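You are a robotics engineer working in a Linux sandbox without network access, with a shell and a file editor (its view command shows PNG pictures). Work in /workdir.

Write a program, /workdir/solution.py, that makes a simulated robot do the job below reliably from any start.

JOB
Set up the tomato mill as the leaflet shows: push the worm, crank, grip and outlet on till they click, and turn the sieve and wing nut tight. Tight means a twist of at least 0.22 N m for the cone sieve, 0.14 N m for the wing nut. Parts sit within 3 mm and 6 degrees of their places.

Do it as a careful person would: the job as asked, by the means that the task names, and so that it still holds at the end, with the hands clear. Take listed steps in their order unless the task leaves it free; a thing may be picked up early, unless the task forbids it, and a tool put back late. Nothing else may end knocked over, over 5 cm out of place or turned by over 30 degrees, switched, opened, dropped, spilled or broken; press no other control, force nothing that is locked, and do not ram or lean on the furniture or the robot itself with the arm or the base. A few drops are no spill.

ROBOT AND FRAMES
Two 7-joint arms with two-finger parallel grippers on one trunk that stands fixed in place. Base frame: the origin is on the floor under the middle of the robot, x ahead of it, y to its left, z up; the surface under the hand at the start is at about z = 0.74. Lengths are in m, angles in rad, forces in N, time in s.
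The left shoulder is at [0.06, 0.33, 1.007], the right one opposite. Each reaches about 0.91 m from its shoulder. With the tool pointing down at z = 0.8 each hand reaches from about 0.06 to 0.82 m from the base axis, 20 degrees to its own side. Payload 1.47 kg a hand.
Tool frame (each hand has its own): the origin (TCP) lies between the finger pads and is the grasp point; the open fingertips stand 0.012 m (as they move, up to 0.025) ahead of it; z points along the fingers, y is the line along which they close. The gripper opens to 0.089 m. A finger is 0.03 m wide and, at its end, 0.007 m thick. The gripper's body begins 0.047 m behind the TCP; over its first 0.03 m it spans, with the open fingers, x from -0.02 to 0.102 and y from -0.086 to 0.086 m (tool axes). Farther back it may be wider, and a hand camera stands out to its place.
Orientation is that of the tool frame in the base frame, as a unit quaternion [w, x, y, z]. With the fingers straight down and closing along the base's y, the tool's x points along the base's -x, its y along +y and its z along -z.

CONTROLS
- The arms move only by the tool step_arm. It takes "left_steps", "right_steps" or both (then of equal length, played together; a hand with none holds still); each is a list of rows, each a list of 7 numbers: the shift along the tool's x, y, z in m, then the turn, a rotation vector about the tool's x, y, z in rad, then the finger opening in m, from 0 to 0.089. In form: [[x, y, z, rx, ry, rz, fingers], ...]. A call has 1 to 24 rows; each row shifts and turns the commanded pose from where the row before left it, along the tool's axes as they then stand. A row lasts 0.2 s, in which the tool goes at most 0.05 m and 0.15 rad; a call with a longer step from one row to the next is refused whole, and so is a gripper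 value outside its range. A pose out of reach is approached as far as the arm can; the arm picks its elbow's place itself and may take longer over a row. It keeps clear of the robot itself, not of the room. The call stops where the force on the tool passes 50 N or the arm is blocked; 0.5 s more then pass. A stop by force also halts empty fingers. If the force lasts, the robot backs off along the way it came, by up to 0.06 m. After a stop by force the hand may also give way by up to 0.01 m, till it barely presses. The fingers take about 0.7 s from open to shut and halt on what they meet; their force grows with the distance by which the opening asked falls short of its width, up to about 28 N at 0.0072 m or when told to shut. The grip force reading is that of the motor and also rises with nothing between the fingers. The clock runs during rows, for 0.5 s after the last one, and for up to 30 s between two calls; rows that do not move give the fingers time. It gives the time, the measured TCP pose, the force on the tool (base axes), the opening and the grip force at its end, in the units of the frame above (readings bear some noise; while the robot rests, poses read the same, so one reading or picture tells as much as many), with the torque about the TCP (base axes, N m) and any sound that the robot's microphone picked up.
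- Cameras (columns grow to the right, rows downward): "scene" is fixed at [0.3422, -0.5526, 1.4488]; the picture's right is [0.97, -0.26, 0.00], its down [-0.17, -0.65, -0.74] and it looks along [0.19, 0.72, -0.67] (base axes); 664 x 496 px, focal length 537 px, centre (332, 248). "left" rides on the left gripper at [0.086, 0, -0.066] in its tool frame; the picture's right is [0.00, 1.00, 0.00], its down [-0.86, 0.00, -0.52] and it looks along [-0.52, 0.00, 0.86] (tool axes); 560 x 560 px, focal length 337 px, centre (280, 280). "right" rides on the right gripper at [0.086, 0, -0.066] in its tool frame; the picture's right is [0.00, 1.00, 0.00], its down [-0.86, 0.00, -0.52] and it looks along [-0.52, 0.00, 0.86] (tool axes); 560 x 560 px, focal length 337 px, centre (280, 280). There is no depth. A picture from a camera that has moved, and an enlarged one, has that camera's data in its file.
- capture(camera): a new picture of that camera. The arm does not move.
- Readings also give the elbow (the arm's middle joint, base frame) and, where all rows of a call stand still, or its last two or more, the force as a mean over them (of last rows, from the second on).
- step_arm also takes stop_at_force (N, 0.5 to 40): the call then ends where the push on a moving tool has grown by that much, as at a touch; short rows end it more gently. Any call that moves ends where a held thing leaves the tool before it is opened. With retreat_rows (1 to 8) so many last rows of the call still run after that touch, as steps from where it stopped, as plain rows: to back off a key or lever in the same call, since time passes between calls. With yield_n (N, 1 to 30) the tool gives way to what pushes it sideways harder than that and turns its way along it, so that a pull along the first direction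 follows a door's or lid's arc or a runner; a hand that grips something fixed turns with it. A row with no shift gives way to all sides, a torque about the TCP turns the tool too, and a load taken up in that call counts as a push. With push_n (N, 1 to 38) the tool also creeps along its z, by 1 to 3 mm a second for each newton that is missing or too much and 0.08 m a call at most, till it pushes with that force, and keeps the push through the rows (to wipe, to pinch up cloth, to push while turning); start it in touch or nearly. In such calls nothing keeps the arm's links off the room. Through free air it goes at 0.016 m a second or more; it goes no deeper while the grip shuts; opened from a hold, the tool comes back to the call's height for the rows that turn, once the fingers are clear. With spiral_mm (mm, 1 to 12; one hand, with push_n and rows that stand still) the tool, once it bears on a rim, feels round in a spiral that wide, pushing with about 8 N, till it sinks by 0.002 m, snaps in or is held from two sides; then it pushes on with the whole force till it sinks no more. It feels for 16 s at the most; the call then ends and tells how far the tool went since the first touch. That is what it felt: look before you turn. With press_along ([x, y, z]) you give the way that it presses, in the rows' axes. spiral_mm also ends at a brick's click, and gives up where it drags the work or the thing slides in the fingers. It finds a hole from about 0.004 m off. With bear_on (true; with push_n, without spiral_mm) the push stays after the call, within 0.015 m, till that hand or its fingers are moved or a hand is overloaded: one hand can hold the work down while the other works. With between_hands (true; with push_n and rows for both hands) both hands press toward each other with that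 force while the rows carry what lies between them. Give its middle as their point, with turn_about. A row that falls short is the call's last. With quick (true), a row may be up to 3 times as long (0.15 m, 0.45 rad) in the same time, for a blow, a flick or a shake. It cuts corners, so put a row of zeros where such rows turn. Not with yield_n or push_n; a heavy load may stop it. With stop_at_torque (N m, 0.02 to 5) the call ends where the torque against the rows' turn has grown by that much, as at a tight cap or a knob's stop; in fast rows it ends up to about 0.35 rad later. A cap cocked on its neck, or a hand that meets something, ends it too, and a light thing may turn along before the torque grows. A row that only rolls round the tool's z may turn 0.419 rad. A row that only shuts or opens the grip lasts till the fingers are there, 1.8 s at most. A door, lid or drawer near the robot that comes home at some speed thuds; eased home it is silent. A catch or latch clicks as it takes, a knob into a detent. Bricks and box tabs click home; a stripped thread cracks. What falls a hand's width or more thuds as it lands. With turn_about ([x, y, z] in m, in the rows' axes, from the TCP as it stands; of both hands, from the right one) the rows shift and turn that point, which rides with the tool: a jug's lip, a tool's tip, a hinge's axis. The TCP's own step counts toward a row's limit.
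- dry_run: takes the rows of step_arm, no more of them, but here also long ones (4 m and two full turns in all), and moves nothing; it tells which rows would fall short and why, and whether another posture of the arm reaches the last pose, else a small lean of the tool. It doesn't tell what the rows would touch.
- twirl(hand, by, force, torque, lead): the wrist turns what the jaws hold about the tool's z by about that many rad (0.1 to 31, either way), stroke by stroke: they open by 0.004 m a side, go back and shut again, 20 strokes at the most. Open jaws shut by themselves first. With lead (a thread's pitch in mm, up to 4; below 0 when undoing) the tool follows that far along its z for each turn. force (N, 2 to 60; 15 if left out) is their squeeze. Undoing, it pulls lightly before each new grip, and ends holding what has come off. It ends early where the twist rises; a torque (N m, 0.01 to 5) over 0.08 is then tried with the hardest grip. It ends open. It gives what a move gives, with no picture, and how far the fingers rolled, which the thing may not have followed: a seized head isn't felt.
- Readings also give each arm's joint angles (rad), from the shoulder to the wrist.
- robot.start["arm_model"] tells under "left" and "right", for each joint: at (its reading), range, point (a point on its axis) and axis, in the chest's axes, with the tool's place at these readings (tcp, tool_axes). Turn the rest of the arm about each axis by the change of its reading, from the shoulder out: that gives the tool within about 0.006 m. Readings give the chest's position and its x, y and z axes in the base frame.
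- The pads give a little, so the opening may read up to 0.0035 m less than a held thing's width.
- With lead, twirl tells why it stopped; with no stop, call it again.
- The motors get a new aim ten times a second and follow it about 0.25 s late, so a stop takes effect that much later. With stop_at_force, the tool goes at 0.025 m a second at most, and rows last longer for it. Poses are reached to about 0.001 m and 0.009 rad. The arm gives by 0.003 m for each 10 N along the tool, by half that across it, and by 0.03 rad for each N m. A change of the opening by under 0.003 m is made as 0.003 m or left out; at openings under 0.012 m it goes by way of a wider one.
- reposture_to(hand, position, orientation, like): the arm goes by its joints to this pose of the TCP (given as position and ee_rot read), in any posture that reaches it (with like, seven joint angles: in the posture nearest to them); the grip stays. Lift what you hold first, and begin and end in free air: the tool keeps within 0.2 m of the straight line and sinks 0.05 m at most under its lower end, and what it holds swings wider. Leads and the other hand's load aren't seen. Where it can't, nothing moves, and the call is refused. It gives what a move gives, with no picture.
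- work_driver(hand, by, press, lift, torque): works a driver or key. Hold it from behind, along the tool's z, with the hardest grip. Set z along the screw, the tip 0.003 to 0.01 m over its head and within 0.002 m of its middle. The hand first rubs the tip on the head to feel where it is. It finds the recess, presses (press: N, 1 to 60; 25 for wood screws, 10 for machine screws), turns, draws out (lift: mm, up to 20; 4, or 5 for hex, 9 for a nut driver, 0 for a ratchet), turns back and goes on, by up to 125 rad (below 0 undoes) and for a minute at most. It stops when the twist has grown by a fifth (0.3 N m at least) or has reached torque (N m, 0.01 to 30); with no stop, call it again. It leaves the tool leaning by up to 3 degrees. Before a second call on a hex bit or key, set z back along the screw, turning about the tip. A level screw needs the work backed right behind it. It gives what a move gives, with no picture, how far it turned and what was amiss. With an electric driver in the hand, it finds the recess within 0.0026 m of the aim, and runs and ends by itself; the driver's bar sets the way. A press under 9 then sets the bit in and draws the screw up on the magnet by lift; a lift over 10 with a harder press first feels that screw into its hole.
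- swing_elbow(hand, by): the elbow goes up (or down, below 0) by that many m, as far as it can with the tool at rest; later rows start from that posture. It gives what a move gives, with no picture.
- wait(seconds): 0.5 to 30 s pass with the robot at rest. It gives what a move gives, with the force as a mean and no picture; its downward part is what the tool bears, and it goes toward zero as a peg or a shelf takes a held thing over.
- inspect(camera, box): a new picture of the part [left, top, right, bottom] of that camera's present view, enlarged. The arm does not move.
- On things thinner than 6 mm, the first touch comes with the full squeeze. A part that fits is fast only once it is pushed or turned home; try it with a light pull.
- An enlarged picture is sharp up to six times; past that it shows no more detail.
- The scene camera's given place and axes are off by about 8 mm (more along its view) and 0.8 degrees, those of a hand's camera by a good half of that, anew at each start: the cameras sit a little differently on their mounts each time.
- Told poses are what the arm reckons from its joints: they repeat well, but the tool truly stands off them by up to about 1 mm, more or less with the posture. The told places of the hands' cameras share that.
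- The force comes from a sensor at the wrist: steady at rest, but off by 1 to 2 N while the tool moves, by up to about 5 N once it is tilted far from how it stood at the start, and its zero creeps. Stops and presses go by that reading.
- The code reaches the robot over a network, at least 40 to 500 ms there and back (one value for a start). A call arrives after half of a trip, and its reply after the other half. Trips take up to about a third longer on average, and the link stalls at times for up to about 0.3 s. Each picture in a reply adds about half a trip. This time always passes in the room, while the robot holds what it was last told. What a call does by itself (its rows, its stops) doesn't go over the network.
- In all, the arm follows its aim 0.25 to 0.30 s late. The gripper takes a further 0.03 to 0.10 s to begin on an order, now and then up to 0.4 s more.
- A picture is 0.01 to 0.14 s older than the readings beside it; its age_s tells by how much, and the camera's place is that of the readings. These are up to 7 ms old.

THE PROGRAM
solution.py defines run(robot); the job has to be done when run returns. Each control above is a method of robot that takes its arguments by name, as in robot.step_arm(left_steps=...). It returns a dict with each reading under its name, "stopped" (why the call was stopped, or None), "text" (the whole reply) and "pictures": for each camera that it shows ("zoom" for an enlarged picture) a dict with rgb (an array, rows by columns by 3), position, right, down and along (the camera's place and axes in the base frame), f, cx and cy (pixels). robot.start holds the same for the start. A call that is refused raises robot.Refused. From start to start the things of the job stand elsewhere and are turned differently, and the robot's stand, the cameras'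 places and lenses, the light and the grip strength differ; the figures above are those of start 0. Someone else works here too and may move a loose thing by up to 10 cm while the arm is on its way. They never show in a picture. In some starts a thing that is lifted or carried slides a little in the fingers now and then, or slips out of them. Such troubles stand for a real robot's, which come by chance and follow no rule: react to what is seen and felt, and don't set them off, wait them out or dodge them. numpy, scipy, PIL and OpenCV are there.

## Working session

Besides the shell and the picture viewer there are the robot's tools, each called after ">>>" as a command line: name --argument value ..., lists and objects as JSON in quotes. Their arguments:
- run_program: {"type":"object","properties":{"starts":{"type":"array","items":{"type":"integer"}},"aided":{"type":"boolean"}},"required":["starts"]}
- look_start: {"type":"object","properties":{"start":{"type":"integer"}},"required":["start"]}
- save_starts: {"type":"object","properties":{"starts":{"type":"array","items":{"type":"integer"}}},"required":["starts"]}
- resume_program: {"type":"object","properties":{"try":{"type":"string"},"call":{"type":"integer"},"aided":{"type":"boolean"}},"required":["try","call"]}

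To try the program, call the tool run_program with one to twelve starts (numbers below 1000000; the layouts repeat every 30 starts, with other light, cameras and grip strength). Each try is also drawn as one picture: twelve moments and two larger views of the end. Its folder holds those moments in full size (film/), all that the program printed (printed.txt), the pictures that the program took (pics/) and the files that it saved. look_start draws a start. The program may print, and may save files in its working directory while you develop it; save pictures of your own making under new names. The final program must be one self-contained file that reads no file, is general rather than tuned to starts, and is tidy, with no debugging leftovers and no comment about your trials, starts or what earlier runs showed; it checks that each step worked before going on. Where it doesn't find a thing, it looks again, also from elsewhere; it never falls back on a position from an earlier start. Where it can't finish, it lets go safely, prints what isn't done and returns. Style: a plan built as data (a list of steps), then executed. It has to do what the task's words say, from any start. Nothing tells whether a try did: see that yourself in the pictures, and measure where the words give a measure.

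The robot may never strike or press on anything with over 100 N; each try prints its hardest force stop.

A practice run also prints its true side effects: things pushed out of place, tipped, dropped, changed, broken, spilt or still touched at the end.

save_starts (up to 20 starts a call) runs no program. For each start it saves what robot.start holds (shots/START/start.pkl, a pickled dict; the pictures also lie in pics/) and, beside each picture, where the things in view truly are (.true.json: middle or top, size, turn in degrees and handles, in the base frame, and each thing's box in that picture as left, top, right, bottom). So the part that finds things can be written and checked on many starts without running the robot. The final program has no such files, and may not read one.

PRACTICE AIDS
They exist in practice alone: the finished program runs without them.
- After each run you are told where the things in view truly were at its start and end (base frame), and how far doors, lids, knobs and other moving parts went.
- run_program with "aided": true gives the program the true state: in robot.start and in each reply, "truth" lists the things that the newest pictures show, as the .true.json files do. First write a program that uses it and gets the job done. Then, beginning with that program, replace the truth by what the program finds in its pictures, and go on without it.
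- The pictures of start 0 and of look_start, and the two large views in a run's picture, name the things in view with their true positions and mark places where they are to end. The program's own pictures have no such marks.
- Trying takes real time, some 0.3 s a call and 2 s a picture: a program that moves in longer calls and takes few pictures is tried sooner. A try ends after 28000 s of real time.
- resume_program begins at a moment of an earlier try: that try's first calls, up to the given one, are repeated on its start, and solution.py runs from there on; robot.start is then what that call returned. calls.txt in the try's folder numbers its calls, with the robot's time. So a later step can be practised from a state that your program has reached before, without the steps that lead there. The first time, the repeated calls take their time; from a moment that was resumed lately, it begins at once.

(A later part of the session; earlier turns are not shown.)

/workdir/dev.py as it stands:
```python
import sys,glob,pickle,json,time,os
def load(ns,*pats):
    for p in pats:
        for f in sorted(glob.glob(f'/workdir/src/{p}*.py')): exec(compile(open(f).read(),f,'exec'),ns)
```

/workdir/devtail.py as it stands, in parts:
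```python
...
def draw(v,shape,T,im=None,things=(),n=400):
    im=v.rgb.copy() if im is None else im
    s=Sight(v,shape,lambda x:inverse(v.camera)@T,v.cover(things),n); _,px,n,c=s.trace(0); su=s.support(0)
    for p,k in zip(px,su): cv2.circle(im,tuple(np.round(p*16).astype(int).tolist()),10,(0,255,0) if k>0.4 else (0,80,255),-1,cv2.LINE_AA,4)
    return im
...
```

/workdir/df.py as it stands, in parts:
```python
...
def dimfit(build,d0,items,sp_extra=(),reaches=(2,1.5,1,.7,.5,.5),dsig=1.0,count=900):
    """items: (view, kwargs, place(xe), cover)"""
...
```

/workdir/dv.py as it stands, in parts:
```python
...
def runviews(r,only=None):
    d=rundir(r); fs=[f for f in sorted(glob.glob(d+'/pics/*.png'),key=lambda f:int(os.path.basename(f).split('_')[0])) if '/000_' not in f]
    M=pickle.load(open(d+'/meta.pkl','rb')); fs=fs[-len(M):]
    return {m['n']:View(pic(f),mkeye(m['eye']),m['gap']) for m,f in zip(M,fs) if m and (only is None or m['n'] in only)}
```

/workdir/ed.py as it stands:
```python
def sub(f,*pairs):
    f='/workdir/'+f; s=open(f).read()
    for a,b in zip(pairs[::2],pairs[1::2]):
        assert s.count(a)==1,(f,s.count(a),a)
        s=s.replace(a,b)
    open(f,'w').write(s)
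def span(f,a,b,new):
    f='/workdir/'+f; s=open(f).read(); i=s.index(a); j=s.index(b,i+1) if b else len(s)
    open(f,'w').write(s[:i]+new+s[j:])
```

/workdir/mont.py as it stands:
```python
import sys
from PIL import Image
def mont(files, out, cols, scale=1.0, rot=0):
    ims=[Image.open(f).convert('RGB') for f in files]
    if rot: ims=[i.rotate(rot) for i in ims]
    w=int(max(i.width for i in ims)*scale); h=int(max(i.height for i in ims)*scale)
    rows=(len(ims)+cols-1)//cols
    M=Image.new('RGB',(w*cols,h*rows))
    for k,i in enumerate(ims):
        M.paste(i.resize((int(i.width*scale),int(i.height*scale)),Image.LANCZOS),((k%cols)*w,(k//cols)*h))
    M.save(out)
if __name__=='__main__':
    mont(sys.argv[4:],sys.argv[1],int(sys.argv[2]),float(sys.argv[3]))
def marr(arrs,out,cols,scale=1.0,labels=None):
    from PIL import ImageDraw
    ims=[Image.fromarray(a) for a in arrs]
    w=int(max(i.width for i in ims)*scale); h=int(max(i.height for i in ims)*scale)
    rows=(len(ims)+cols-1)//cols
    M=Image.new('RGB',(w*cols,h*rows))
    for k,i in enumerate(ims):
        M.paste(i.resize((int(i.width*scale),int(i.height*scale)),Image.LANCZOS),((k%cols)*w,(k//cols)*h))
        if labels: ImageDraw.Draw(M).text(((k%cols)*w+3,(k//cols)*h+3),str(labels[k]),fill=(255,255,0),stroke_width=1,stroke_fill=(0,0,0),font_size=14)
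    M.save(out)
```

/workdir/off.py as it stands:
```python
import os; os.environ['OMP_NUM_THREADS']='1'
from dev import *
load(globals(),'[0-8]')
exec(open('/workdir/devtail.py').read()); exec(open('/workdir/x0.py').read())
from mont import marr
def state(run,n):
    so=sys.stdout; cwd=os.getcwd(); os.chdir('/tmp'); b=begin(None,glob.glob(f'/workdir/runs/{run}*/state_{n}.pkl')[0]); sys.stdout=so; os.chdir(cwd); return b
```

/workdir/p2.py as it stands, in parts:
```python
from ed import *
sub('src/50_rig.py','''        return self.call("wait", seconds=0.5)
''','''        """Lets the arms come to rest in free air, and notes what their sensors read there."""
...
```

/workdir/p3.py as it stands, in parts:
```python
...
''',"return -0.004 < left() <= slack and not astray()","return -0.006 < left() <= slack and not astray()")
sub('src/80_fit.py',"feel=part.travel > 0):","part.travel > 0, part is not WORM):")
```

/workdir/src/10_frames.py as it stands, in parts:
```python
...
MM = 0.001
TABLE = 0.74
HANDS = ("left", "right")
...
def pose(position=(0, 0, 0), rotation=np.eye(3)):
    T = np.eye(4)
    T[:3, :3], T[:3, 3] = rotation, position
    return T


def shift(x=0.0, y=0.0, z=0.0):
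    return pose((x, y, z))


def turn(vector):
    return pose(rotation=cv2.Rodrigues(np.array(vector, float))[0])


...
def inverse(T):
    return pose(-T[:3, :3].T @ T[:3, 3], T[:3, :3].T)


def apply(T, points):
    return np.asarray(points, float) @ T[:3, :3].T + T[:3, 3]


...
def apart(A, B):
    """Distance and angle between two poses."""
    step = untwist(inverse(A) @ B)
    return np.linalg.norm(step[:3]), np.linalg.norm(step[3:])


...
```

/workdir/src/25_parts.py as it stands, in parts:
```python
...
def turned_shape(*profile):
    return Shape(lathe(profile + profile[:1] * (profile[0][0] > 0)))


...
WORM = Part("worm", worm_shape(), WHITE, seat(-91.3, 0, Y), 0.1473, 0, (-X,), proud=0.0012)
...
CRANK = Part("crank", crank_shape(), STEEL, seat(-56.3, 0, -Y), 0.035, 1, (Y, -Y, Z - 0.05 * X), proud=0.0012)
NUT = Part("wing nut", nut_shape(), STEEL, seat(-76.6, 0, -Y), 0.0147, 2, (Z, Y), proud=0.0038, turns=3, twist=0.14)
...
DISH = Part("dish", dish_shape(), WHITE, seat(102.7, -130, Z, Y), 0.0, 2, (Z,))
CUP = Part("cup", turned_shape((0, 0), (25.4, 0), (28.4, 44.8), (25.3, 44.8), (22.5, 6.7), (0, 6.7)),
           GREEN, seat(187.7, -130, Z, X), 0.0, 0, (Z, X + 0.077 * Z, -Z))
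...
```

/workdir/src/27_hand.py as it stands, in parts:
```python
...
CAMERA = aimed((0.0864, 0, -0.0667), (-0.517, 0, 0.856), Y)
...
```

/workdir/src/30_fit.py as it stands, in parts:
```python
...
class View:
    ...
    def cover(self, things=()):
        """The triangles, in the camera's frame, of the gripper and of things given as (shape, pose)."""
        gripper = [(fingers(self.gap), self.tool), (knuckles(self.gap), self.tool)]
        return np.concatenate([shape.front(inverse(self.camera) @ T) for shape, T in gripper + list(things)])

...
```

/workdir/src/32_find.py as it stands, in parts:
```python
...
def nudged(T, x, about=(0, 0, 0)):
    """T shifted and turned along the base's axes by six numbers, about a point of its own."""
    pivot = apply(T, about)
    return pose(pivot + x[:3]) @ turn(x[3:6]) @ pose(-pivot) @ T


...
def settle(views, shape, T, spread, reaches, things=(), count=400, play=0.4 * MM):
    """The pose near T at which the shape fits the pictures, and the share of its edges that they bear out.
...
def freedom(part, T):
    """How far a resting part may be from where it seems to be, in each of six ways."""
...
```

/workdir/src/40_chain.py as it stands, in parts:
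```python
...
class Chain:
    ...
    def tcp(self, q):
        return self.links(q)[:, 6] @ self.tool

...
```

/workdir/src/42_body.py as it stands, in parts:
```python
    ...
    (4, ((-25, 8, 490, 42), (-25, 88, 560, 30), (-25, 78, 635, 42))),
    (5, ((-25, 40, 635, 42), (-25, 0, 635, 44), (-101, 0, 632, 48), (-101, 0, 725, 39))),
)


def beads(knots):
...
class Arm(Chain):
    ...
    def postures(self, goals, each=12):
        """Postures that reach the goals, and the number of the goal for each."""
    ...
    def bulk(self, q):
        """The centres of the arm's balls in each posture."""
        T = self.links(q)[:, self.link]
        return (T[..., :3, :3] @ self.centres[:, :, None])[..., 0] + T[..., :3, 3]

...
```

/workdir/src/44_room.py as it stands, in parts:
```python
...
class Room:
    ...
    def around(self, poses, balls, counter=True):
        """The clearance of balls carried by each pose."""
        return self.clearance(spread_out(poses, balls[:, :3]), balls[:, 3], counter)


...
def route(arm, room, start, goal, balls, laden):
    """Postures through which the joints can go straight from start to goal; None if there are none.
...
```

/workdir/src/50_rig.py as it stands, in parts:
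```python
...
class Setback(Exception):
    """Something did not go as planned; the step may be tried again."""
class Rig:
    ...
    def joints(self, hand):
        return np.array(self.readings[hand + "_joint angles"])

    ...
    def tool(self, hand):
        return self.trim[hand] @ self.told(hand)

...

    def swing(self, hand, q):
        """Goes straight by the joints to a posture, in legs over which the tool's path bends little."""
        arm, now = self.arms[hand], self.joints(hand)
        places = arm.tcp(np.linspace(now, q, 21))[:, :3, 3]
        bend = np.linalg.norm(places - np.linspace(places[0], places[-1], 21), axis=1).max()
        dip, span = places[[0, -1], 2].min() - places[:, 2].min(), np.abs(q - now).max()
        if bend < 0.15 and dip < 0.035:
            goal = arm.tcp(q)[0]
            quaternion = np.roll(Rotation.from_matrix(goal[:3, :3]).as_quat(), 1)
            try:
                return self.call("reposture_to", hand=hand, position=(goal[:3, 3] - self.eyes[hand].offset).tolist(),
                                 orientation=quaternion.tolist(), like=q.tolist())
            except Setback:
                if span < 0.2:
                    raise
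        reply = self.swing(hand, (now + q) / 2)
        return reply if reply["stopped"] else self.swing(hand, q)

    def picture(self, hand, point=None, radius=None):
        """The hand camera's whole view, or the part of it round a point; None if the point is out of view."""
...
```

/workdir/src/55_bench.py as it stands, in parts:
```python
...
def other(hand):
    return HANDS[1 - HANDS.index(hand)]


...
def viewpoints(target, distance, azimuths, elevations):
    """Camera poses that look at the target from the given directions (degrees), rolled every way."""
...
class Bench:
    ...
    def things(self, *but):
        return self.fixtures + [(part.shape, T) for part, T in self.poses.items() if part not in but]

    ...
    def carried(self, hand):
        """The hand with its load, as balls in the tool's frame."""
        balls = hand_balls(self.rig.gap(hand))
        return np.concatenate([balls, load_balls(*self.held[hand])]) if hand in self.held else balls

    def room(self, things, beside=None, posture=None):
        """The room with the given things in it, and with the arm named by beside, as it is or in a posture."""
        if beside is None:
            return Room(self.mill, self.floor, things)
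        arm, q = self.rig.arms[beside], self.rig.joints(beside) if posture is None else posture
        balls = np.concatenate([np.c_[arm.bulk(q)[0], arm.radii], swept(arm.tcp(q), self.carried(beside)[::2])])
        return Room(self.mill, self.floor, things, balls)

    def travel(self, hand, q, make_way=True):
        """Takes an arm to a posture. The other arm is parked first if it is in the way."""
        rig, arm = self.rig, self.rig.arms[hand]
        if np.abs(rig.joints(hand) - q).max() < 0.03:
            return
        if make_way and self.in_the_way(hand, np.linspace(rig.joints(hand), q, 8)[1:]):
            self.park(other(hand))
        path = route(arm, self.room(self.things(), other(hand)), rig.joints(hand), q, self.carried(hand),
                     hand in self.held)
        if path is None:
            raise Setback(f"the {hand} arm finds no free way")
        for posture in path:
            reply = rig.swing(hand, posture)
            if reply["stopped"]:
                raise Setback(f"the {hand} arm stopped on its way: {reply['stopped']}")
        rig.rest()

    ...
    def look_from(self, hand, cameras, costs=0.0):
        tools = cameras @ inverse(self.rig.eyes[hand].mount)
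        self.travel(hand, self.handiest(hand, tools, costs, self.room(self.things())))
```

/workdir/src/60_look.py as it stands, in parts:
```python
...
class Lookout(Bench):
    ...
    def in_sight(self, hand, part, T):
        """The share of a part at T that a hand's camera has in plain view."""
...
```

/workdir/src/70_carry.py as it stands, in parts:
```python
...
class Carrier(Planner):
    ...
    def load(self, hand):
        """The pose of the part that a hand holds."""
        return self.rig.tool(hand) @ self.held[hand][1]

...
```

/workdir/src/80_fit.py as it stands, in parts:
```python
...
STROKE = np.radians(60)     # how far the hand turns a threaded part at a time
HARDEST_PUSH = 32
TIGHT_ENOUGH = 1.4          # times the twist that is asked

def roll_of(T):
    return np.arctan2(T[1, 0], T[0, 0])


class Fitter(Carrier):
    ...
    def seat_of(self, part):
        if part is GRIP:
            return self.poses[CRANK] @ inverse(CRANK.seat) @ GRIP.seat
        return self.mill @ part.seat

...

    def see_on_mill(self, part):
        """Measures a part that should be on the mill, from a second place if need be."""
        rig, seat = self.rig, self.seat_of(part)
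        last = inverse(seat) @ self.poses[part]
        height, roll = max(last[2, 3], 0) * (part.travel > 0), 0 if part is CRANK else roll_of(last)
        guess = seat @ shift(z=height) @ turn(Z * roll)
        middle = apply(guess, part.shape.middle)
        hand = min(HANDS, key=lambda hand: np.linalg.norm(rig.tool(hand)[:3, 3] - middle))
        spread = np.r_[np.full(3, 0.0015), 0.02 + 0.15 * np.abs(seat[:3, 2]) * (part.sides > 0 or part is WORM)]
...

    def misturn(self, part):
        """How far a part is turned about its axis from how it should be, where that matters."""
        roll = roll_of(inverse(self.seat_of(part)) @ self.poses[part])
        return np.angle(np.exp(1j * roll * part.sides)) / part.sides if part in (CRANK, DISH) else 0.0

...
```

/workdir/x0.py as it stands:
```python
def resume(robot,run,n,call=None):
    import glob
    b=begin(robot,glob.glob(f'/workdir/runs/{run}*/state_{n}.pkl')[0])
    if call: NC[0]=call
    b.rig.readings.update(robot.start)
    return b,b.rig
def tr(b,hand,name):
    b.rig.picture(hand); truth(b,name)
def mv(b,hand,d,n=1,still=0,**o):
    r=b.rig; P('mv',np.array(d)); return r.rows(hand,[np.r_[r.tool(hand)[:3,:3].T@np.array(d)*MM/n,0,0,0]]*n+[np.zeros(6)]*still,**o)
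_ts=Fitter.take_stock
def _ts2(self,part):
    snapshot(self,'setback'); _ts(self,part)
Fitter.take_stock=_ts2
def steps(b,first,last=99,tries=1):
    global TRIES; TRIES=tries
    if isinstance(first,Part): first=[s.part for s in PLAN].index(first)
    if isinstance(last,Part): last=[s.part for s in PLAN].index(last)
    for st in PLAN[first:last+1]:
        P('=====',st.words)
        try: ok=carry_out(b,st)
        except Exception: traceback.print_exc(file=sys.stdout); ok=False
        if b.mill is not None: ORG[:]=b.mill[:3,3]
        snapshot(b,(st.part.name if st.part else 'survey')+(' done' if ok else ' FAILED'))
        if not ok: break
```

>>> resume_program --try "050_start3" --call 414

```text
start 3: the program ran to its end; ended at 773 s after 7 calls; force stops 0; side effects: none; picture: runs/053_start3/film.png
truly, at the start (base frame, m): brass bush middle [0.436, -0.072, 0.745], turned 92.0 degrees; red hopper middle [0.343, 0.476, 0.778], turned -11.0 degrees; beech pusher middle [0.522, 0.015, 0.796], turned 153.0 degrees; sauce dish middle [0.599, 0.465, 0.758], turned -171.0 degrees; skin cup middle [0.434, 0.276, 0.763], turned 142.0 degrees; white worm middle [0.304, 0.24, 0.766], turned 101.0 degrees; cone sieve middle [0.558, 0.265, 0.794], turned 69.0 degrees; skin outlet middle [0.643, 0.266, 0.759], turned -108.0 degrees; mill crank middle [0.347, 0.07, 0.752], turned -11.0 degrees; wing nut middle [0.614, -0.054, 0.753], turned 153.0 degrees; crank grip middle [0.417, 0.146, 0.768], turned 33.0 degrees; oak stave middle [0.445, -0.149, 0.801], turned -180.0 degrees; oak stave middle [0.485, -0.149, 0.801], turned -180.0 degrees; oak stave middle [0.525, -0.149, 0.801], turned -180.0 degrees; oak stave middle [0.565, -0.149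, 0.801], turned -180.0 degrees; oak stave middle [0.445, -0.201, 0.801], turned -180.0 degrees
truly, at the end (base frame, m): brass bush middle [0.55, 0.068, 0.87], turned -1.0 degrees; red hopper middle [0.343, 0.476, 0.778], turned -11.0 degrees; beech pusher middle [0.36, 0.338, 0.796], turned -102.0 degrees; sauce dish middle [0.599, 0.465, 0.758], turned -171.0 degrees; white worm middle [0.55, 0.144, 0.87], turned -180.0 degrees; cone sieve middle [0.32, -0.042, 0.794], turned 174.0 degrees; skin outlet middle [0.643, 0.266, 0.759], turned -108.0 degrees; mill crank middle [0.55, 0.038, 0.825], turned 0.0 degrees; wing nut middle [0.55, 0.03, 0.87], turned -180.0 degrees; crank grip middle [0.372, 0.124, 0.752], turned -57.0 degrees; worm rest middle [0.306, 0.229, 0.751], turned -79.0 degrees; oak stave middle [0.485, -0.149, 0.801], turned -180.0 degrees; oak stave middle [0.525, -0.149, 0.801], turned -180.0 degrees; strainer disc middle [0.34, -0.165, 0.752], turned 90.0 degrees; oak stave middle [0.565, -0.149, 0.801], turned -180.0 degrees; oak stave middle [0.445, -0.201, 0.801], turned -180.0 degrees
```

```bash
cd /workdir; ./lg 053 330 | grep -vE "DT|right_|chest" | sed -e 's/M=.*like/like/' | cut -c1-230
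```

```text
/workdir/runs/053_start3
[414] q0 [ 1.51 0.27 -0.82 2.29 0.2 0.81 2.62]
[414] to 0.5
 415 t=757.6 reposture_to l p=[-143.61 -16.81 -55.83] F=[-0.3 0.3 -0.5] like=[ 1.34 0.21 -0.63 2.32 -0.26 0.8 1.33] q=[ 1.35 0.21 -0.64 2.32 -0.26 0.8 1.32] 
[415] to 1
 416 t=759.9 reposture_to l p=[-110.23 -1.87 -33.73] F=[-0.6 0. -0.5] like=[ 1.17 0.14 -0.45 2.36 -0.73 0.79 0.03] q=[ 1.22 0.14 -0.5 2.36 -0.72 0.78 0.02] 
[416] to 0
 417 t=763.8 reposture_to l p=[-163.55 -53.14 -61.76] F=[-0.1 0.2 -0.6] like=[ 1.51 0.27 -0.82 2.29 0.2 0.81 2.62] q=[ 1.46 0.26 -0.77 2.29 0.18 0.81 2.63] 
[417] to 0.75
 418 t=766.8 reposture_to l p=[-127.82 -6.39 -46.73] F=[-0.3 0.1 -0.9] like=[ 1.26 0.17 -0.54 2.34 -0.5 0.8 0.68] q=[ 1.22 0.17 -0.51 2.34 -0.5 0.8 0.68] 
[418] to 0
 419 t=769.8 reposture_to l p=[-164.25 -53.34 -61.36] F=[ 0.1 0.5 -0.6] like=[ 1.51 0.27 -0.82 2.29 0.2 0.81 2.62] q=[ 1.47 0.27 -0.77 2.28 0.18 0.82 2.63] 
[419] to 0.25
 420 t=771.3 reposture_to l p=[-155.68 -32.73 -60.54] F=[-0.3 0. -0.6] like=[ 1.43 0.24 -0.73 2.3 -0.03 0.81 1.97] q=[ 1.39 0.24 -0.69 2.3 -0.04 0.81 1.98] 
[420] to 1
 421 t=773.2 reposture_to l p=[-145.7 -18.71 -56.93] F=[-0.2 0.3 -0.4] like=[ 1.17 0.14 -0.45 2.36 -0.73 0.79 0.03] q=[ 1.24 0.2 -0.59 2.31 -0.07 0.81 1.27] STOP stopped (left hand): the held thing left the tool; the commanded pos
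t: 773.2
left_position: [0.4047, 0.0999, 0.8129]
left_ee_rot: [-0.102, 0.954, 0.281, 0.023]
left_contact_force: [-0.2, 0.3, -0.4]
left_wrist_torque: [-0.02, -0.03, 0.0]
left_finger_gap: 0.0
left_gripper_force: 19.2
left_joint angles: [1.239, 0.199, -0.588, 2.309, -0.065, 0.806, 1.274]
left_elbow: [0.1199, 0.2441, 1.2859]
stopped (left hand): the held thing left the tool; the commanded pose is now the measured one
```

```bash
cd /workdir && cat > t11.py <<'E'
from off import *; from off import _desc
b=state('049_start3',415); r=b.rig; arm=r.arms['left']
q1=np.array([1.17,0.14,-0.45,2.36,-0.73,0.79,0.03])
Q,_=arm.postures(arm.tcp(q1),400)
for q0,qs in (([1.39,0.24,-0.69,2.3,-0.04,0.81,1.98],[1.239,0.199,-0.588,2.309,-0.065,0.806,1.274]),([1.51,0.27,-0.82,2.29,0.2,0.81,2.62],r.joints('left'))):
    q0=np.array(q0); Ts=arm.tcp(np.array(qs))[0]; out=[]
    for g in [q1,*Q]:
        T=arm.tcp(np.linspace(q0,g,101)); d=np.linalg.norm(T[:,:3,3]-Ts[:3,3],axis=1); a=np.linalg.norm(T[:,:3,:3]-Ts[:3,:3],axis=(1,2))/1.414
        k=np.argmin(d+0.2*a); out.append((d[k]+0.2*a[k],d[k]*1000,a[k],k,g))
    print(out[0][1:])
    for o in sorted(out,key=lambda o:o[0])[:4]: print('%.1f %.3f'%o[1:3],o[3],o[4])
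E
python t11.py
```

```text
(np.float64(0.5536721961007451), np.float64(0.13822836384643292), np.int64(27), array([ 1.17,  0.14, -0.45,  2.36, -0.73,  0.79,  0.03]))
0.4 0.139 27 [ 1.2   0.14 -0.48  2.36 -0.72  0.79  0.03]
0.5 0.138 27 [ 1.17  0.14 -0.45  2.36 -0.73  0.79  0.03]
0.6 0.138 27 [ 1.17  0.14 -0.45  2.36 -0.73  0.79  0.03]
0.6 0.138 27 [ 1.16  0.14 -0.44  2.36 -0.73  0.79  0.03]
(np.float64(33.96683840282069), np.float64(0.22991705850093114), np.int64(70), array([ 1.17,  0.14, -0.45,  2.36, -0.73,  0.79,  0.03]))
38.3 0.171 69 [ 0.11  0.16  0.63  2.34 -0.89  0.89  0.14]
38.2 0.171 69 [ 0.12  0.16  0.62  2.34 -0.89  0.89  0.13]
38.7 0.169 69 [ 0.08  0.17  0.66  2.34 -0.89  0.9   0.14]
37.9 0.173 69 [ 0.15  0.16  0.59  2.34 -0.88  0.89  0.13]
```

```bash
cd /workdir && grep -h -A12 '"skin cup"' shots/0/pics/*scene*.true.json | tr -d ' \n' | cut -c1-300; echo; cat df.py | head -60; python mont.py v/m1.png 3 0.9 runs/049_start2/532_on_cup.jpg runs/049_start3/615_on_cup.jpg runs/049_start1/594_on_dish.jpg
```

```text
{"time_s":0.0,"things":[{"name":"brassbush","centre":[0.642,-0.152,0.745],"size":[0.028,0.028,0.01],"yaw":-152.0,"tilt":0,"foot_top_z":[0.74,0.75],"box":[443,375,463,394]},{"name":"redhopper","centre":[0.436,0.39,0.778],"size":[0.124,0.124,0.076],"yaw":28.0,"tilt":0,"foot_top_z":[0.74,0.816],"box":[

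from dv import *
np.set_printoptions(precision=2)
def dimfit(build,d0,items,sp_extra=(),reaches=(2,1.5,1,.7,.5,.5),dsig=1.0,count=900):
    """items: (view, kwargs, place(xe), cover)"""
    names=list(d0); nd=len(names); sp=np.r_[np.full(nd,dsig),sp_extra]; x=np.zeros(len(sp)); E=np.eye(len(x))
    for reach in reaches:
        terms=[]; cache={}
        for v,kw,place,cov in items:
            key=str(kw)
            if key not in cache: cache[key]=[build(**kw,**{k:d0[k]+(x+e)[j] for j,k in enumerate(names)}) for e in [0]+list(E[:nd]*1e-5)]
            s0,*sh=cache[key]
            s=Sight(v,s0,lambda x:place(x[nd:]),cov,count); pts,px,n,c=s.trace(x)
            if len(pts)<5: continue
            mv=[(v.project(apply(s.place(x),b.on_edges(*s.marks)))-px)/1e-5 for b in sh]+[(v.project(apply(s.place(x+e*1e-6),pts))-px)/1e-6 for e in E[nd:]]
            J=(np.array(mv)*n).sum(-1).T*sp; sc=s.scale(x); w=max(2,reach*MM*sc); f,cl,rk=v.edges_across(px,n,w)
            terms.append((J,f,cl*rk,w,np.where(c,1,.5)/(1+(.4*MM*sc)**2)))
        step=np.zeros(len(x))
        for nar in np.geomspace(.7,.25,12):
            M,b=np.eye(len(x)),-x/sp
            for J,f,cl,w,tr in terms:
                near=cl*np.exp(-.5*((f-(J@step)[:,None])/(nar*w))**2); t=near.sum(1); wt=tr/(t+.3)
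                M+=J.T@(J*(wt*t)[:,None]); b+=J.T@(wt*(near*f).sum(1))
            step=np.linalg.solve(M,b)
        x+=step*sp
    d={k:round(float(d0[k]+x[j]),2) for j,k in enumerate(names)}; print(build.__name__,d)
    return d,x[nd:]
Shape.surface=lambda s,c:None
```

View /workdir/v/m1.png

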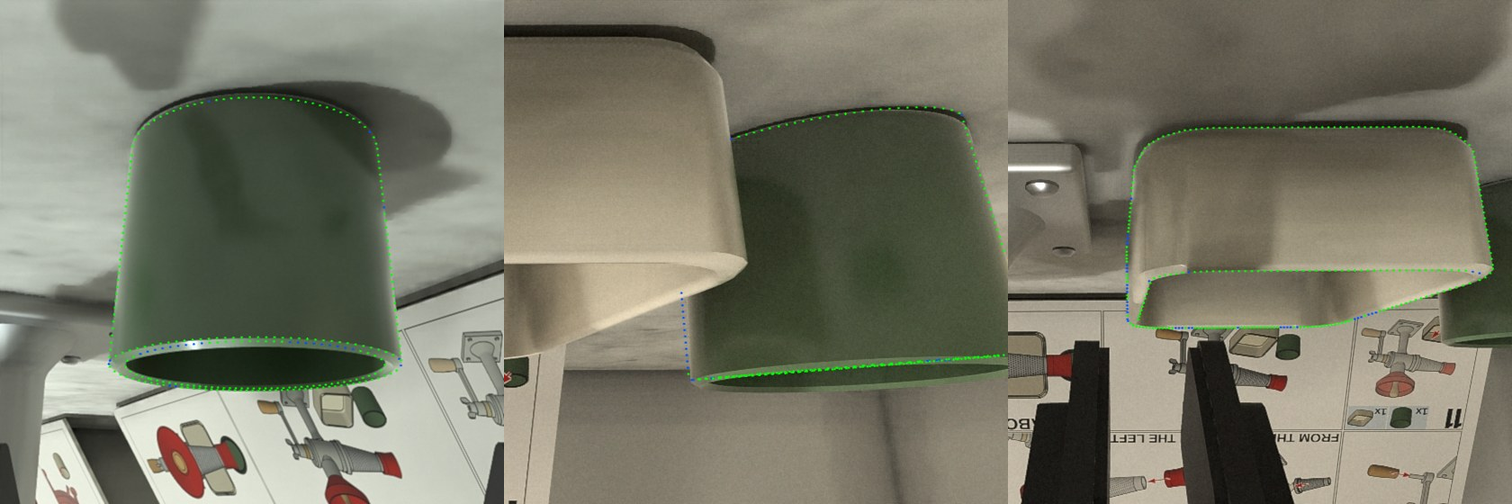

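```bash
cd /workdir && cat dv.py; python - <<'E'
import json,glob
for t in json.load(open(glob.glob('/workdir/shots/0/pics/*scene*.true.json')[0]))['things']: print(t['name'],t['size'],end='; ')
E
ls -t *.py | head -20 | tr '\n' ' '; grep -l "dimfit" *.py
```

```text
from dev import *
load(globals(),'00','10','2','3')
from mont import *
np.set_printoptions(precision=3,suppress=True,linewidth=200)
def draw(v,shape,T,im,things=(),n=300):
    s=Sight(v,shape,lambda x:inverse(v.camera)@T,v.cover(things),n); _,px,n,c=s.trace(0); su=s.support(0)
    for p,k in zip(px,su): cv2.circle(im,tuple(np.round(p*16).astype(int).tolist()),10,(0,255,0) if k>0.4 else (0,80,255),-1,cv2.LINE_AA,4)
    return im
NAMES={'white worm':'worm','brass bush':'bush','mill crank':'crank','wing nut':'wing nut','crank grip':'grip','cone sieve':'sieve','skin outlet':'outlet','red hopper':'hopper','beech pusher':'pusher','sauce dish':'dish','skin cup':'cup'}
def truth(i):
    out={}
    for f in glob.glob(f'/workdir/shots/{i}/pics/*.true.json'):
        for t in json.load(open(f))['things']: out[NAMES.get(t['name'],t['name'])]=t
    return out
def pic(f):
    d=json.load(open(f[:-4]+'.json')); d['rgb']=np.array(Image.open(f).convert('RGB')); return d
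def mkeye(d):
    e=Eye.__new__(Eye); e.__dict__.update(d); return e
def rundir(r): return sorted(glob.glob(f'/workdir/runs/{str(r).zfill(3)}*'))[-1]
def runviews(r,only=None):
    d=rundir(r); fs=[f for f in sorted(glob.glob(d+'/pics/*.png'),key=lambda f:int(os.path.basename(f).split('_')[0])) if '/000_' not in f]
    M=pickle.load(open(d+'/meta.pkl','rb')); fs=fs[-len(M):]
    return {m['n']:View(pic(f),mkeye(m['eye']),m['gap']) for m,f in zip(M,fs) if m and (only is None or m['n'] in only)}
brass bush [0.028, 0.028, 0.01]; red hopper [0.124, 0.124, 0.076]; beech pusher [0.038, 0.038, 0.113]; sauce dish [0.085, 0.115, 0.036]; skin cup [0.056, 0.055, 0.046]; white worm [0.04, 0.04, 0.233]; cone sieve [0.06, 0.06, 0.109]; skin outlet [0.042, 0.042, 0.038]; mill crank [0.115, 0.025, 0.05]; wing nut [0.042, 0.02, 0.025]; crank grip [0.025, 0.025, 0.057]; oak stave [0.026, 0.01, 0.11]; worm rest [0.1, 0.048, 0.022]; t11.py solution.py e4.py e3.py devtail.py p3.py p2.py t10.py p1.py prof.py t15.py dv.py off.py x0.py full.py t14.py t13.py t12.py t9.py t8.py c3.py
d1.py
d2.py
d3.py
df.py
dims.py
t13.py
t14.py
t15.py
```

```bash
cd /workdir && cat > t16.py <<'E'
from df import *
import re
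def cup(r0,c0,r1,c1,c2,w,h,r2,b):
    return turned_shape((0,0),(r0-c0,0),(r0,c0),(r1,h-c1),(r1-c1,h),(r1-w+c2,h),(r1-w,h-c2),(r2,b),(0,b))
items=[];Ts=[];vs=[]
for s in (1,2,3):
    log=open(f'/workdir/runs/049_start{s}/log.txt').read()
    S=pickle.load(open(sorted(glob.glob(f'/workdir/runs/049_start{s}/state_*.pkl'))[0],'rb')); org=S['mill'][:3,3]
    f=lambda t:np.array(t.split(),float)*MM
    got={int(n):f(p) for n,p in re.findall(r'\[ *(\d+)\] close_look \w+ cup [\d.]+ \[([^]]*)\]',log)[-2:]}
    got.update({int(n):f(p)+org for n,p in re.findall(r'\[ *(\d+)\] on mill cup .* middle \[([^]]*)\]',log)[:1]})
    got.update({int(n):f(p)+org for n,p in re.findall(r'\[ *(\d+)\] load cup .* middle \[([^]]*)\]',log)[:1]})
    got.update({int(n):f(p) for n,p in re.findall(r'\[ *(\d+)\] close_look \w+ cup [\d.]+ \[([^]]*)\]',log)[:1]})
    for n,v in runviews(f'049_start{s}',got).items():
        T=pose(got[n]-CUP.shape.middle); k=len(Ts); Ts.append(T); vs.append(v)
        items.append((v,{},lambda x,k=k,T=T,v=v:inverse(v.camera)@nudged(T,x[6*k:6*k+6]),v.cover()))
d,x=dimfit(cup,dict(r0=25.4,c0=1.5,r1=28,c1=1,c2=1,w=3,h=46,r2=22.5,b=6.7),items,np.tile((.001,.001,.001,.005,.005,1e-4),len(Ts)),dsig=0.7,count=500)
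sh=cup(**d); ims=[]
for k,(v,T) in enumerate(zip(vs,Ts)):
    T=nudged(T,x[6*k:6*k+6]); print(T[:3,3]*1000); ims.append(draw(v,sh,T,v.rgb.copy()))
marr(ims[:8],'v/m1.png',4,0.7)
E
python t16.py
```

```text
cup {'r0': 24.97, 'c0': 0.03, 'r1': 28.2, 'c1': 0.05, 'c2': -0.04, 'w': 3.05, 'h': 46.09, 'r2': 22.5, 'b': 7.53}
[457.53 255.41 738.84]
[456.04 256.07 781.05]
[599.91 458.09 740.87]
[598.87 458.31 740.99]
[599.29 457.6  741.2 ]
[544.19 341.91 737.99]
[543.64 344.15 780.05]
[651.45 407.22 740.56]
[651.11 407.13 740.45]
[650.92 407.09 740.56]
[434.08 275.88 738.42]
[434.46 277.74 739.57]
[435.12 276.71 780.56]
[551.14 308.25 740.75]
[550.63 307.78 740.96]
```

View /workdir/v/m1.png

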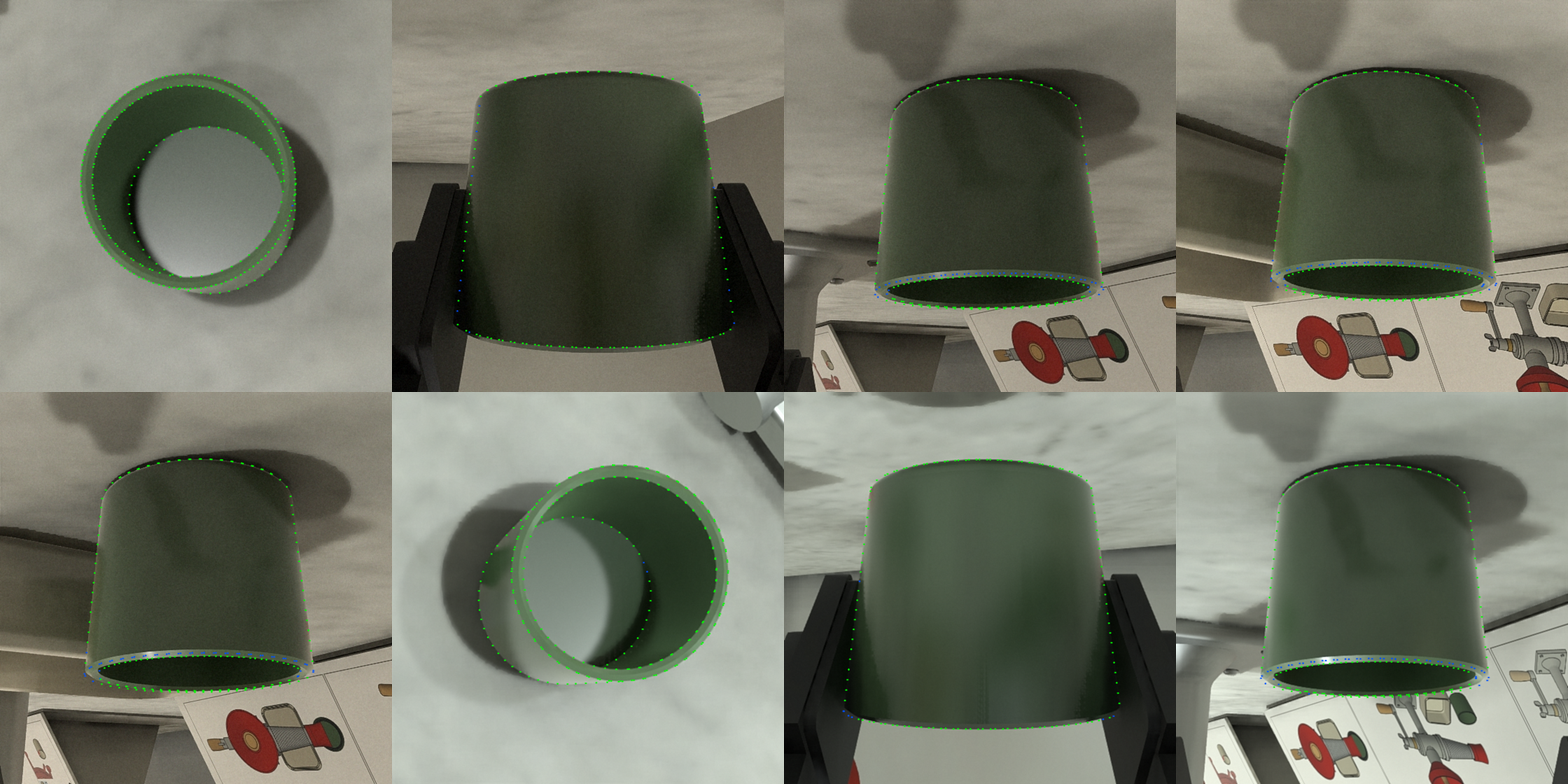

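```bash
cd /workdir && grep -n "crease\|sharp" src/20_shapes.py; python - <<'E'
from ed import *
sub('t16.py','''def cup(r0,c0,r1,c1,c2,w,h,r2,b):
    return turned_shape((0,0),(r0-c0,0),(r0,c0),(r1,h-c1),(r1-c1,h),(r1-w+c2,h),(r1-w,h-c2),(r2,b),(0,b))''','''def cup(r0,r1,h1,r3,h,r2,b):
    return turned_shape((0,0),(r0,0),(r1,h1),(r1-1.1,h),(r3,h),(r2,b),(0,b))''',"dict(r0=25.4,c0=1.5,r1=28,c1=1,c2=1,w=3,h=46,r2=22.5,b=6.7)","dict(r0=25,r1=28,h1=45,r3=25,h=46,r2=22.3,b=4)","reaches" if 0 else "dsig=0.7","dsig=0.3,reaches=(1.5,1,.7,.5,.4,.4)")
E
python t16.py
```

```text
28:    """A mesh made of stacks of rings; smooth ones have no creases. It tells which edges a camera sees."""
39:        creased = np.concatenate([np.full(len(run), k >= 2 * len(smooth)) for k, run in enumerate(edges)])
44:        self.sharp = creased[real] & ((self.side_a * self.side_b).sum(1) < 0.8)
64:        edges = np.flatnonzero(contour | self.sharp & front_a)
70:        normal = unit(np.where(self.sharp[edges, None], across, outward))
cup {'r0': 25.06, 'r1': 28.2, 'h1': 45.28, 'r3': 25.15, 'h': 46.15, 'r2': 22.62, 'b': 4.05}
[457.49 255.42 739.34]
[456.89 254.79 781.55]
[600.13 457.77 740.67]
[599.17 458.1  740.75]
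[599.49 457.34 741.01]
[544.21 342.02 738.9 ]
[543.65 344.14 780.1 ]
[651.63 406.8  740.33]
[651.21 406.75 740.23]
[651.14 406.8  740.34]
[434.08 275.88 739.09]
[434.54 277.94 739.54]
[435.17 276.67 780.59]
[551.31 307.88 740.57]
[550.9  307.53 740.71]
```

```bash
cd /workdir && cat > p4.py <<'E'
from ed import *
sub('src/25_parts.py',"(0, 0), (25.4, 0), (28.4, 44.8), (25.3, 44.8), (22.5, 6.7), (0, 6.7)","(0, 0), (25, 0), (28.1, 45.2), (27, 46), (25.1, 46), (22.5, 4), (0, 4)")
span('src/50_rig.py',"    def swing(","            goal = arm.tcp(q)[0]",'''    def swing(self, hand, q, room, balls):
        """Goes straight by the joints to a posture, in legs over which the tool's path bends little.

        The tool sways on long legs, so they are short where the balls that ride with it pass near things.
        """
        arm, now = self.arms[hand], self.joints(hand)
        tools = arm.tcp(np.linspace(now, q, 21))
        places = tools[:, :3, 3]
        bend = np.linalg.norm(places - np.linspace(places[0], places[-1], 21), axis=1).max()
        dip, span = places[[0, -1], 2].min() - places[:, 2].min(), np.abs(q - now).max()
        swayed = tools[2:-2, None] @ np.array([turn(axis * min(0.16 * span, 0.3)) for axis in (X, Y, -X, -Y)])
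        if bend < 0.15 and dip < 0.035 and (span < 0.4 or room.around(swayed, np.vstack([balls, WRIST])).min() > 0.014):
''')
sub('src/50_rig.py','''        reply = self.swing(hand, (now + q) / 2)
        return reply if reply["stopped"] else self.swing(hand, q)''','''        reply = self.swing(hand, (now + q) / 2, room, balls)
        return reply if reply["stopped"] else self.swing(hand, q, room, balls)''')
sub('src/42_body.py','''-101, 0, 725, 39))),
)
''','''-101, 0, 725, 39))),
)
WRIST = (0, 0, -0.26, 0.06)     # one ball round it, in the tool's frame
''')
sub('src/55_bench.py','''        path = route(arm, self.room(self.things(), other(hand)), rig.joints(hand), q, self.carried(hand),
                     hand in self.held)
''','''        room, balls = self.room(self.things(), other(hand)), self.carried(hand)
        path = route(arm, room, rig.joints(hand), q, balls, hand in self.held)
''',"rig.swing(hand, posture)","rig.swing(hand, posture, room, balls)")
span('src/80_fit.py',"    def see_on_mill","    def misturn",'''    def match(self, view, part, guess):
        """How well a picture shows a mounted part near a guess, or farther off its seat, and its pose."""
        spread = np.r_[np.full(3, 0.0015), 0.02 + 0.15 * np.abs(guess[:3, 2]) * (part.sides > 0 or part is WORM)]
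        rolls = {NUT: np.arange(6) * np.pi / 6, CRANK: (0, -0.06, 0.06), WORM: np.arange(8) * np.pi / 4}.get(part, [0])
        best = 0.0, guess
        for out in np.arange(0, part.travel * (part is not WORM) + MM, 0.005):
            if out > 0.008 and best[0] > PLAIN:
                break
            for roll in rolls:
                T, support = settle([view], part.shape, guess @ shift(z=out) @ turn(Z * roll),
                                    spread if part.travel else freedom(part, guess), (3, 2, 1, 0.6),
                                    self.things(part), 900 if part is WORM else 300)
                score = support + 0.1 * (part is WORM) - min(15 * apart(T, guess)[0], 0.06)
                best = max(best, (score, T), key=lambda entry: entry[0])
        return best

    def see_on_mill(self, part):
        """Measures a part that should be on the mill, from other places too if need be."""
        rig, seat = self.rig, self.seat_of(part)
        last = inverse(seat) @ self.poses[part]
        height, roll = max(last[2, 3], 0) * (part.travel > 0), 0 if part is CRANK else roll_of(last)
        guess = seat @ shift(z=height) @ turn(Z * roll)
        middle, best = apply(guess, part.shape.middle), (0.0, guess)
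        hand = min(HANDS, key=lambda hand: np.linalg.norm(rig.tool(hand)[:3, 3] - middle))
        for azimuths in ((), (150, 180, 210), (120, 240)):
            if azimuths:
                self.look_from(hand, viewpoints(middle, 0.22, azimuths, (30, 45) if part.travel else (45, 55)))
            elif not part.travel and (rig.tool(hand) @ CAMERA)[2, 3] < TABLE + 0.14:
                continue
            if self.in_sight(hand, part, guess) > 0.2:
                view = rig.picture(hand, middle, part.shape.radius + 0.015) or rig.picture(hand)
                best = max(best, self.match(view, part, guess), key=lambda entry: entry[0])
            if best[0] > PLAIN:
                break
        self.poses[part] = best[1]
        if best[0] < PLAIN - 0.13:
            self.mounted.remove(part)
            del self.poses[part]
            raise Setback(f"the {part.name} is not where it was put")

''')
sub('src/80_fit.py',"HARDEST_PUSH = 32\n","PLAIN = 0.52                # the score from which one picture of a mounted part is enough\nHARDEST_PUSH = 32\n")
E
python p4.py; cat > t11.py <<'E'
from off import *
b=state('049_start3',415); r=b.rig; arm=r.arms['left']; q=r.joints('left')
print(np.c_[apply(inverse(arm.tcp(q)[0]),arm.bulk(q)[0]),arm.radii][arm.link==5]*1000)
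E
python t11.py; ./lg 049_start3 230 | grep -A1 "on mill worm" | cut -c1-130;  for s in 1 2 3; do ./lg 049_start$s 230 | grep -E "on mill (crank|wing|grip|sieve|outlet|hopper|pusher|bush)" | cut -c1-130; done
```

```text
[[ -48.44  -71.1  -247.2    42.  ]
 [ -67.26  -35.81 -247.2    44.  ]
 [ -33.73  -17.93 -248.7    46.  ]
 [  -0.2    -0.05 -250.2    48.  ]
 [  -0.2    -0.05 -219.2    45.  ]
 [  -0.2    -0.06 -188.2    42.  ]
 [  -0.2    -0.06 -157.2    39.  ]]
[152] on mill worm 0.52 62 [-3.32 0.39 56.93] tilt 2.3 roll -29.4 middle [-0.02 81.79 -1.3 ]
[152] TRUTH white worm [-1. 82.05 -1.42] yaw 174.0 tilt 92 {}
--
[171] on mill worm 0.50 78 [ 2.6 0.02 -0.49] tilt 1.0 roll -32.2 middle [-0.29 24.44 -0.53]
[171] TRUTH white worm [-1. 25.05 0.58] yaw -180.0 tilt 90 {}
--
[172] on mill worm 0.51 74 [ 2.18 -0.39 -0.7 ] tilt 1.0 roll -34.4 middle [-0.09 24.23 -0.27]
[172] TRUTH white worm [-1. 25.05 0.58] yaw -180.0 tilt 90 {}
[152] on mill bush 0.81 185 [ 1.4 0.03 -0.27] tilt 0.4 roll -0.2 middle [ 0.21 -50.73 -1.43]
[179] on mill crank 0.66 178 [-0.07 -0.92 7.08] tilt 1.3 roll -2.0 middle [ -2.26 -87.36 -45.46]
[200] on mill crank 0.65 208 [ 1.03 -0.54 1.28] tilt 0.3 roll 0.0 middle [ -0.27 -82.83 -45.89]
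[214] on mill crank 0.60 155 [-0.35 -0.56 -0.18] tilt 0.3 roll -0.2 middle [ -0.53 -81.29 -44.55]
[238] on mill wing nut 0.75 207 [-0.28 -0.38 3.78] tilt 0.7 roll 40.9 middle [ 0.04 -92.73 0.18]
[302] on mill wing nut 0.70 209 [-0.13 -0.06 -0.58] tilt 0.9 roll 40.2 middle [ 0.37 -88.37 0.26]
[362] on mill grip 0.88 150 [-0.34 -0.34 -0.22] tilt 0.2 roll 119.8 middle [ -0.18 -104.68 -89.6 ]
[389] on mill sieve 0.71 138 [0.22 0.09 2.92] tilt 0.2 roll -45.1 middle [ -0.41 105.02 -0.05]
[414] on mill sieve 0.73 145 [-0.88 -0.19 -0.64] tilt 0.0 roll 0.1 middle [ -0.18 101.46 0.88]
[443] on mill outlet 0.86 223 [-0.47 -0.22 -0.24] tilt 0.2 roll 59.8 middle [ -0.34 165.26 0.53]
[466] on mill hopper 0.74 226 [ 0.23 -0.14 -0.33] tilt 0.3 roll -75.2 middle [ 0.04 -0.08 75.07]
[490] on mill pusher 0.77 144 [ 0.17 0.2 -0.09] tilt 0.9 roll 44.9 middle [ 0.84 -0.31 87.9 ]
[157] on mill bush 0.83 183 [ 1.16 -0.44 -0.66] tilt 0.5 roll -60.3 middle [ -0.47 -50.34 -1.2 ]
[185] on mill crank 0.64 201 [-0.06 -0.75 3.88] tilt 0.0 roll 1.4 middle [ 0.28 -85.17 -44.94]
[207] on mill crank 0.68 206 [ 1.25 -0.2 0.83] tilt 0.5 roll 0.2 middle [ -0.15 -82.51 -46.03]
[221] on mill crank 0.63 154 [ 0.52 -0.27 -1.07] tilt 0.4 roll 0.2 middle [ -0.15 -80.57 -45.33]
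[264] on mill wing nut 0.80 203 [0.06 0.55 2.63] tilt 0.6 roll 54.2 middle [ 0.59 -91.58 -0.15]
[331] on mill wing nut 0.75 206 [ 0.37 1.32 -0.36] tilt 0.1 roll 54.4 middle [ 1.26 -88.59 -0.37]
[386] on mill grip 0.89 143 [-0.07 -0.11 -1.13] tilt 0.1 roll 165.4 middle [ 0.17 -103.77 -89.92]
[410] on mill sieve 0.73 140 [0.04 0.27 3.02] tilt 0.1 roll -105.1 middle [ -0.15 105.12 0.03]
[435] on mill sieve 0.72 145 [-0.48 0.34 -0.2 ] tilt 0.1 roll 0.1 middle [ -0.22 101.9 0.37]
[462] on mill outlet 0.92 213 [-0.04 -0.15 0.06] tilt 0.2 roll -15.2 middle [ 0.28 165.56 0. ]
[484] on mill hopper 0.73 218 [ 0.41 0.45 -0.59] tilt 0.1 roll -74.9 middle [ 0.43 0.41 74.81]
[509] on mill pusher 0.86 100 [ 0.17 0.11 -0.2 ] tilt 0.2 roll -44.9 middle [ 0.24 0.29 87.8 ]
[221] on mill bush 0.85 180 [ 1.06 -0.16 -0.73] tilt 0.5 roll 89.9 middle [ -0.19 -50.27 -1.11]
[246] on mill crank 0.65 207 [ 0.43 -0.29 5.5 ] tilt 0.1 roll -0.9 middle [ -1.02 -86.79 -45.44]
[268] on mill crank 0.69 213 [0.33 0.8 0.25] tilt 0.1 roll 0.2 middle [ 0.95 -81.64 -45.28]
[315] on mill wing nut 0.77 211 [ 0.89 -0.38 3.93] tilt 0.7 roll -135.6 middle [ -0.44 -92.88 -1.04]
[381] on mill wing nut 0.40 216 [0.1 0.4 0.76] tilt 0.8 roll 54.4 middle [ 0.31 -89.71 -0.26]
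[433] on mill grip 0.82 167 [-0.29 0.21 0.59] tilt 0.5 roll -14.8 middle [ 0.7 -105.49 -89.84]
[457] on mill sieve 0.73 131 [-0.71 0.24 2.08] tilt 0.3 roll 90.1 middle [ -0.26 104.18 0.95]
[484] on mill sieve 0.69 131 [-0.96 0.81 -0.36] tilt 0.4 roll -0.0 middle [ -0.6 101.74 0.55]
[517] on mill outlet 0.86 224 [-0.36 0.55 -0.03] tilt 0.2 roll 45.0 middle [ -0.47 165.47 0.41]
[539] on mill hopper 0.79 207 [-0.33 0.22 -0.22] tilt 0.2 roll -120.2 middle [-0.34 0.34 75.18]
[562] on mill pusher 0.77 149 [-0.36 -0.59 0.11] tilt 0.2 roll -0.0 middle [-0.52 -0.64 88.11]
```

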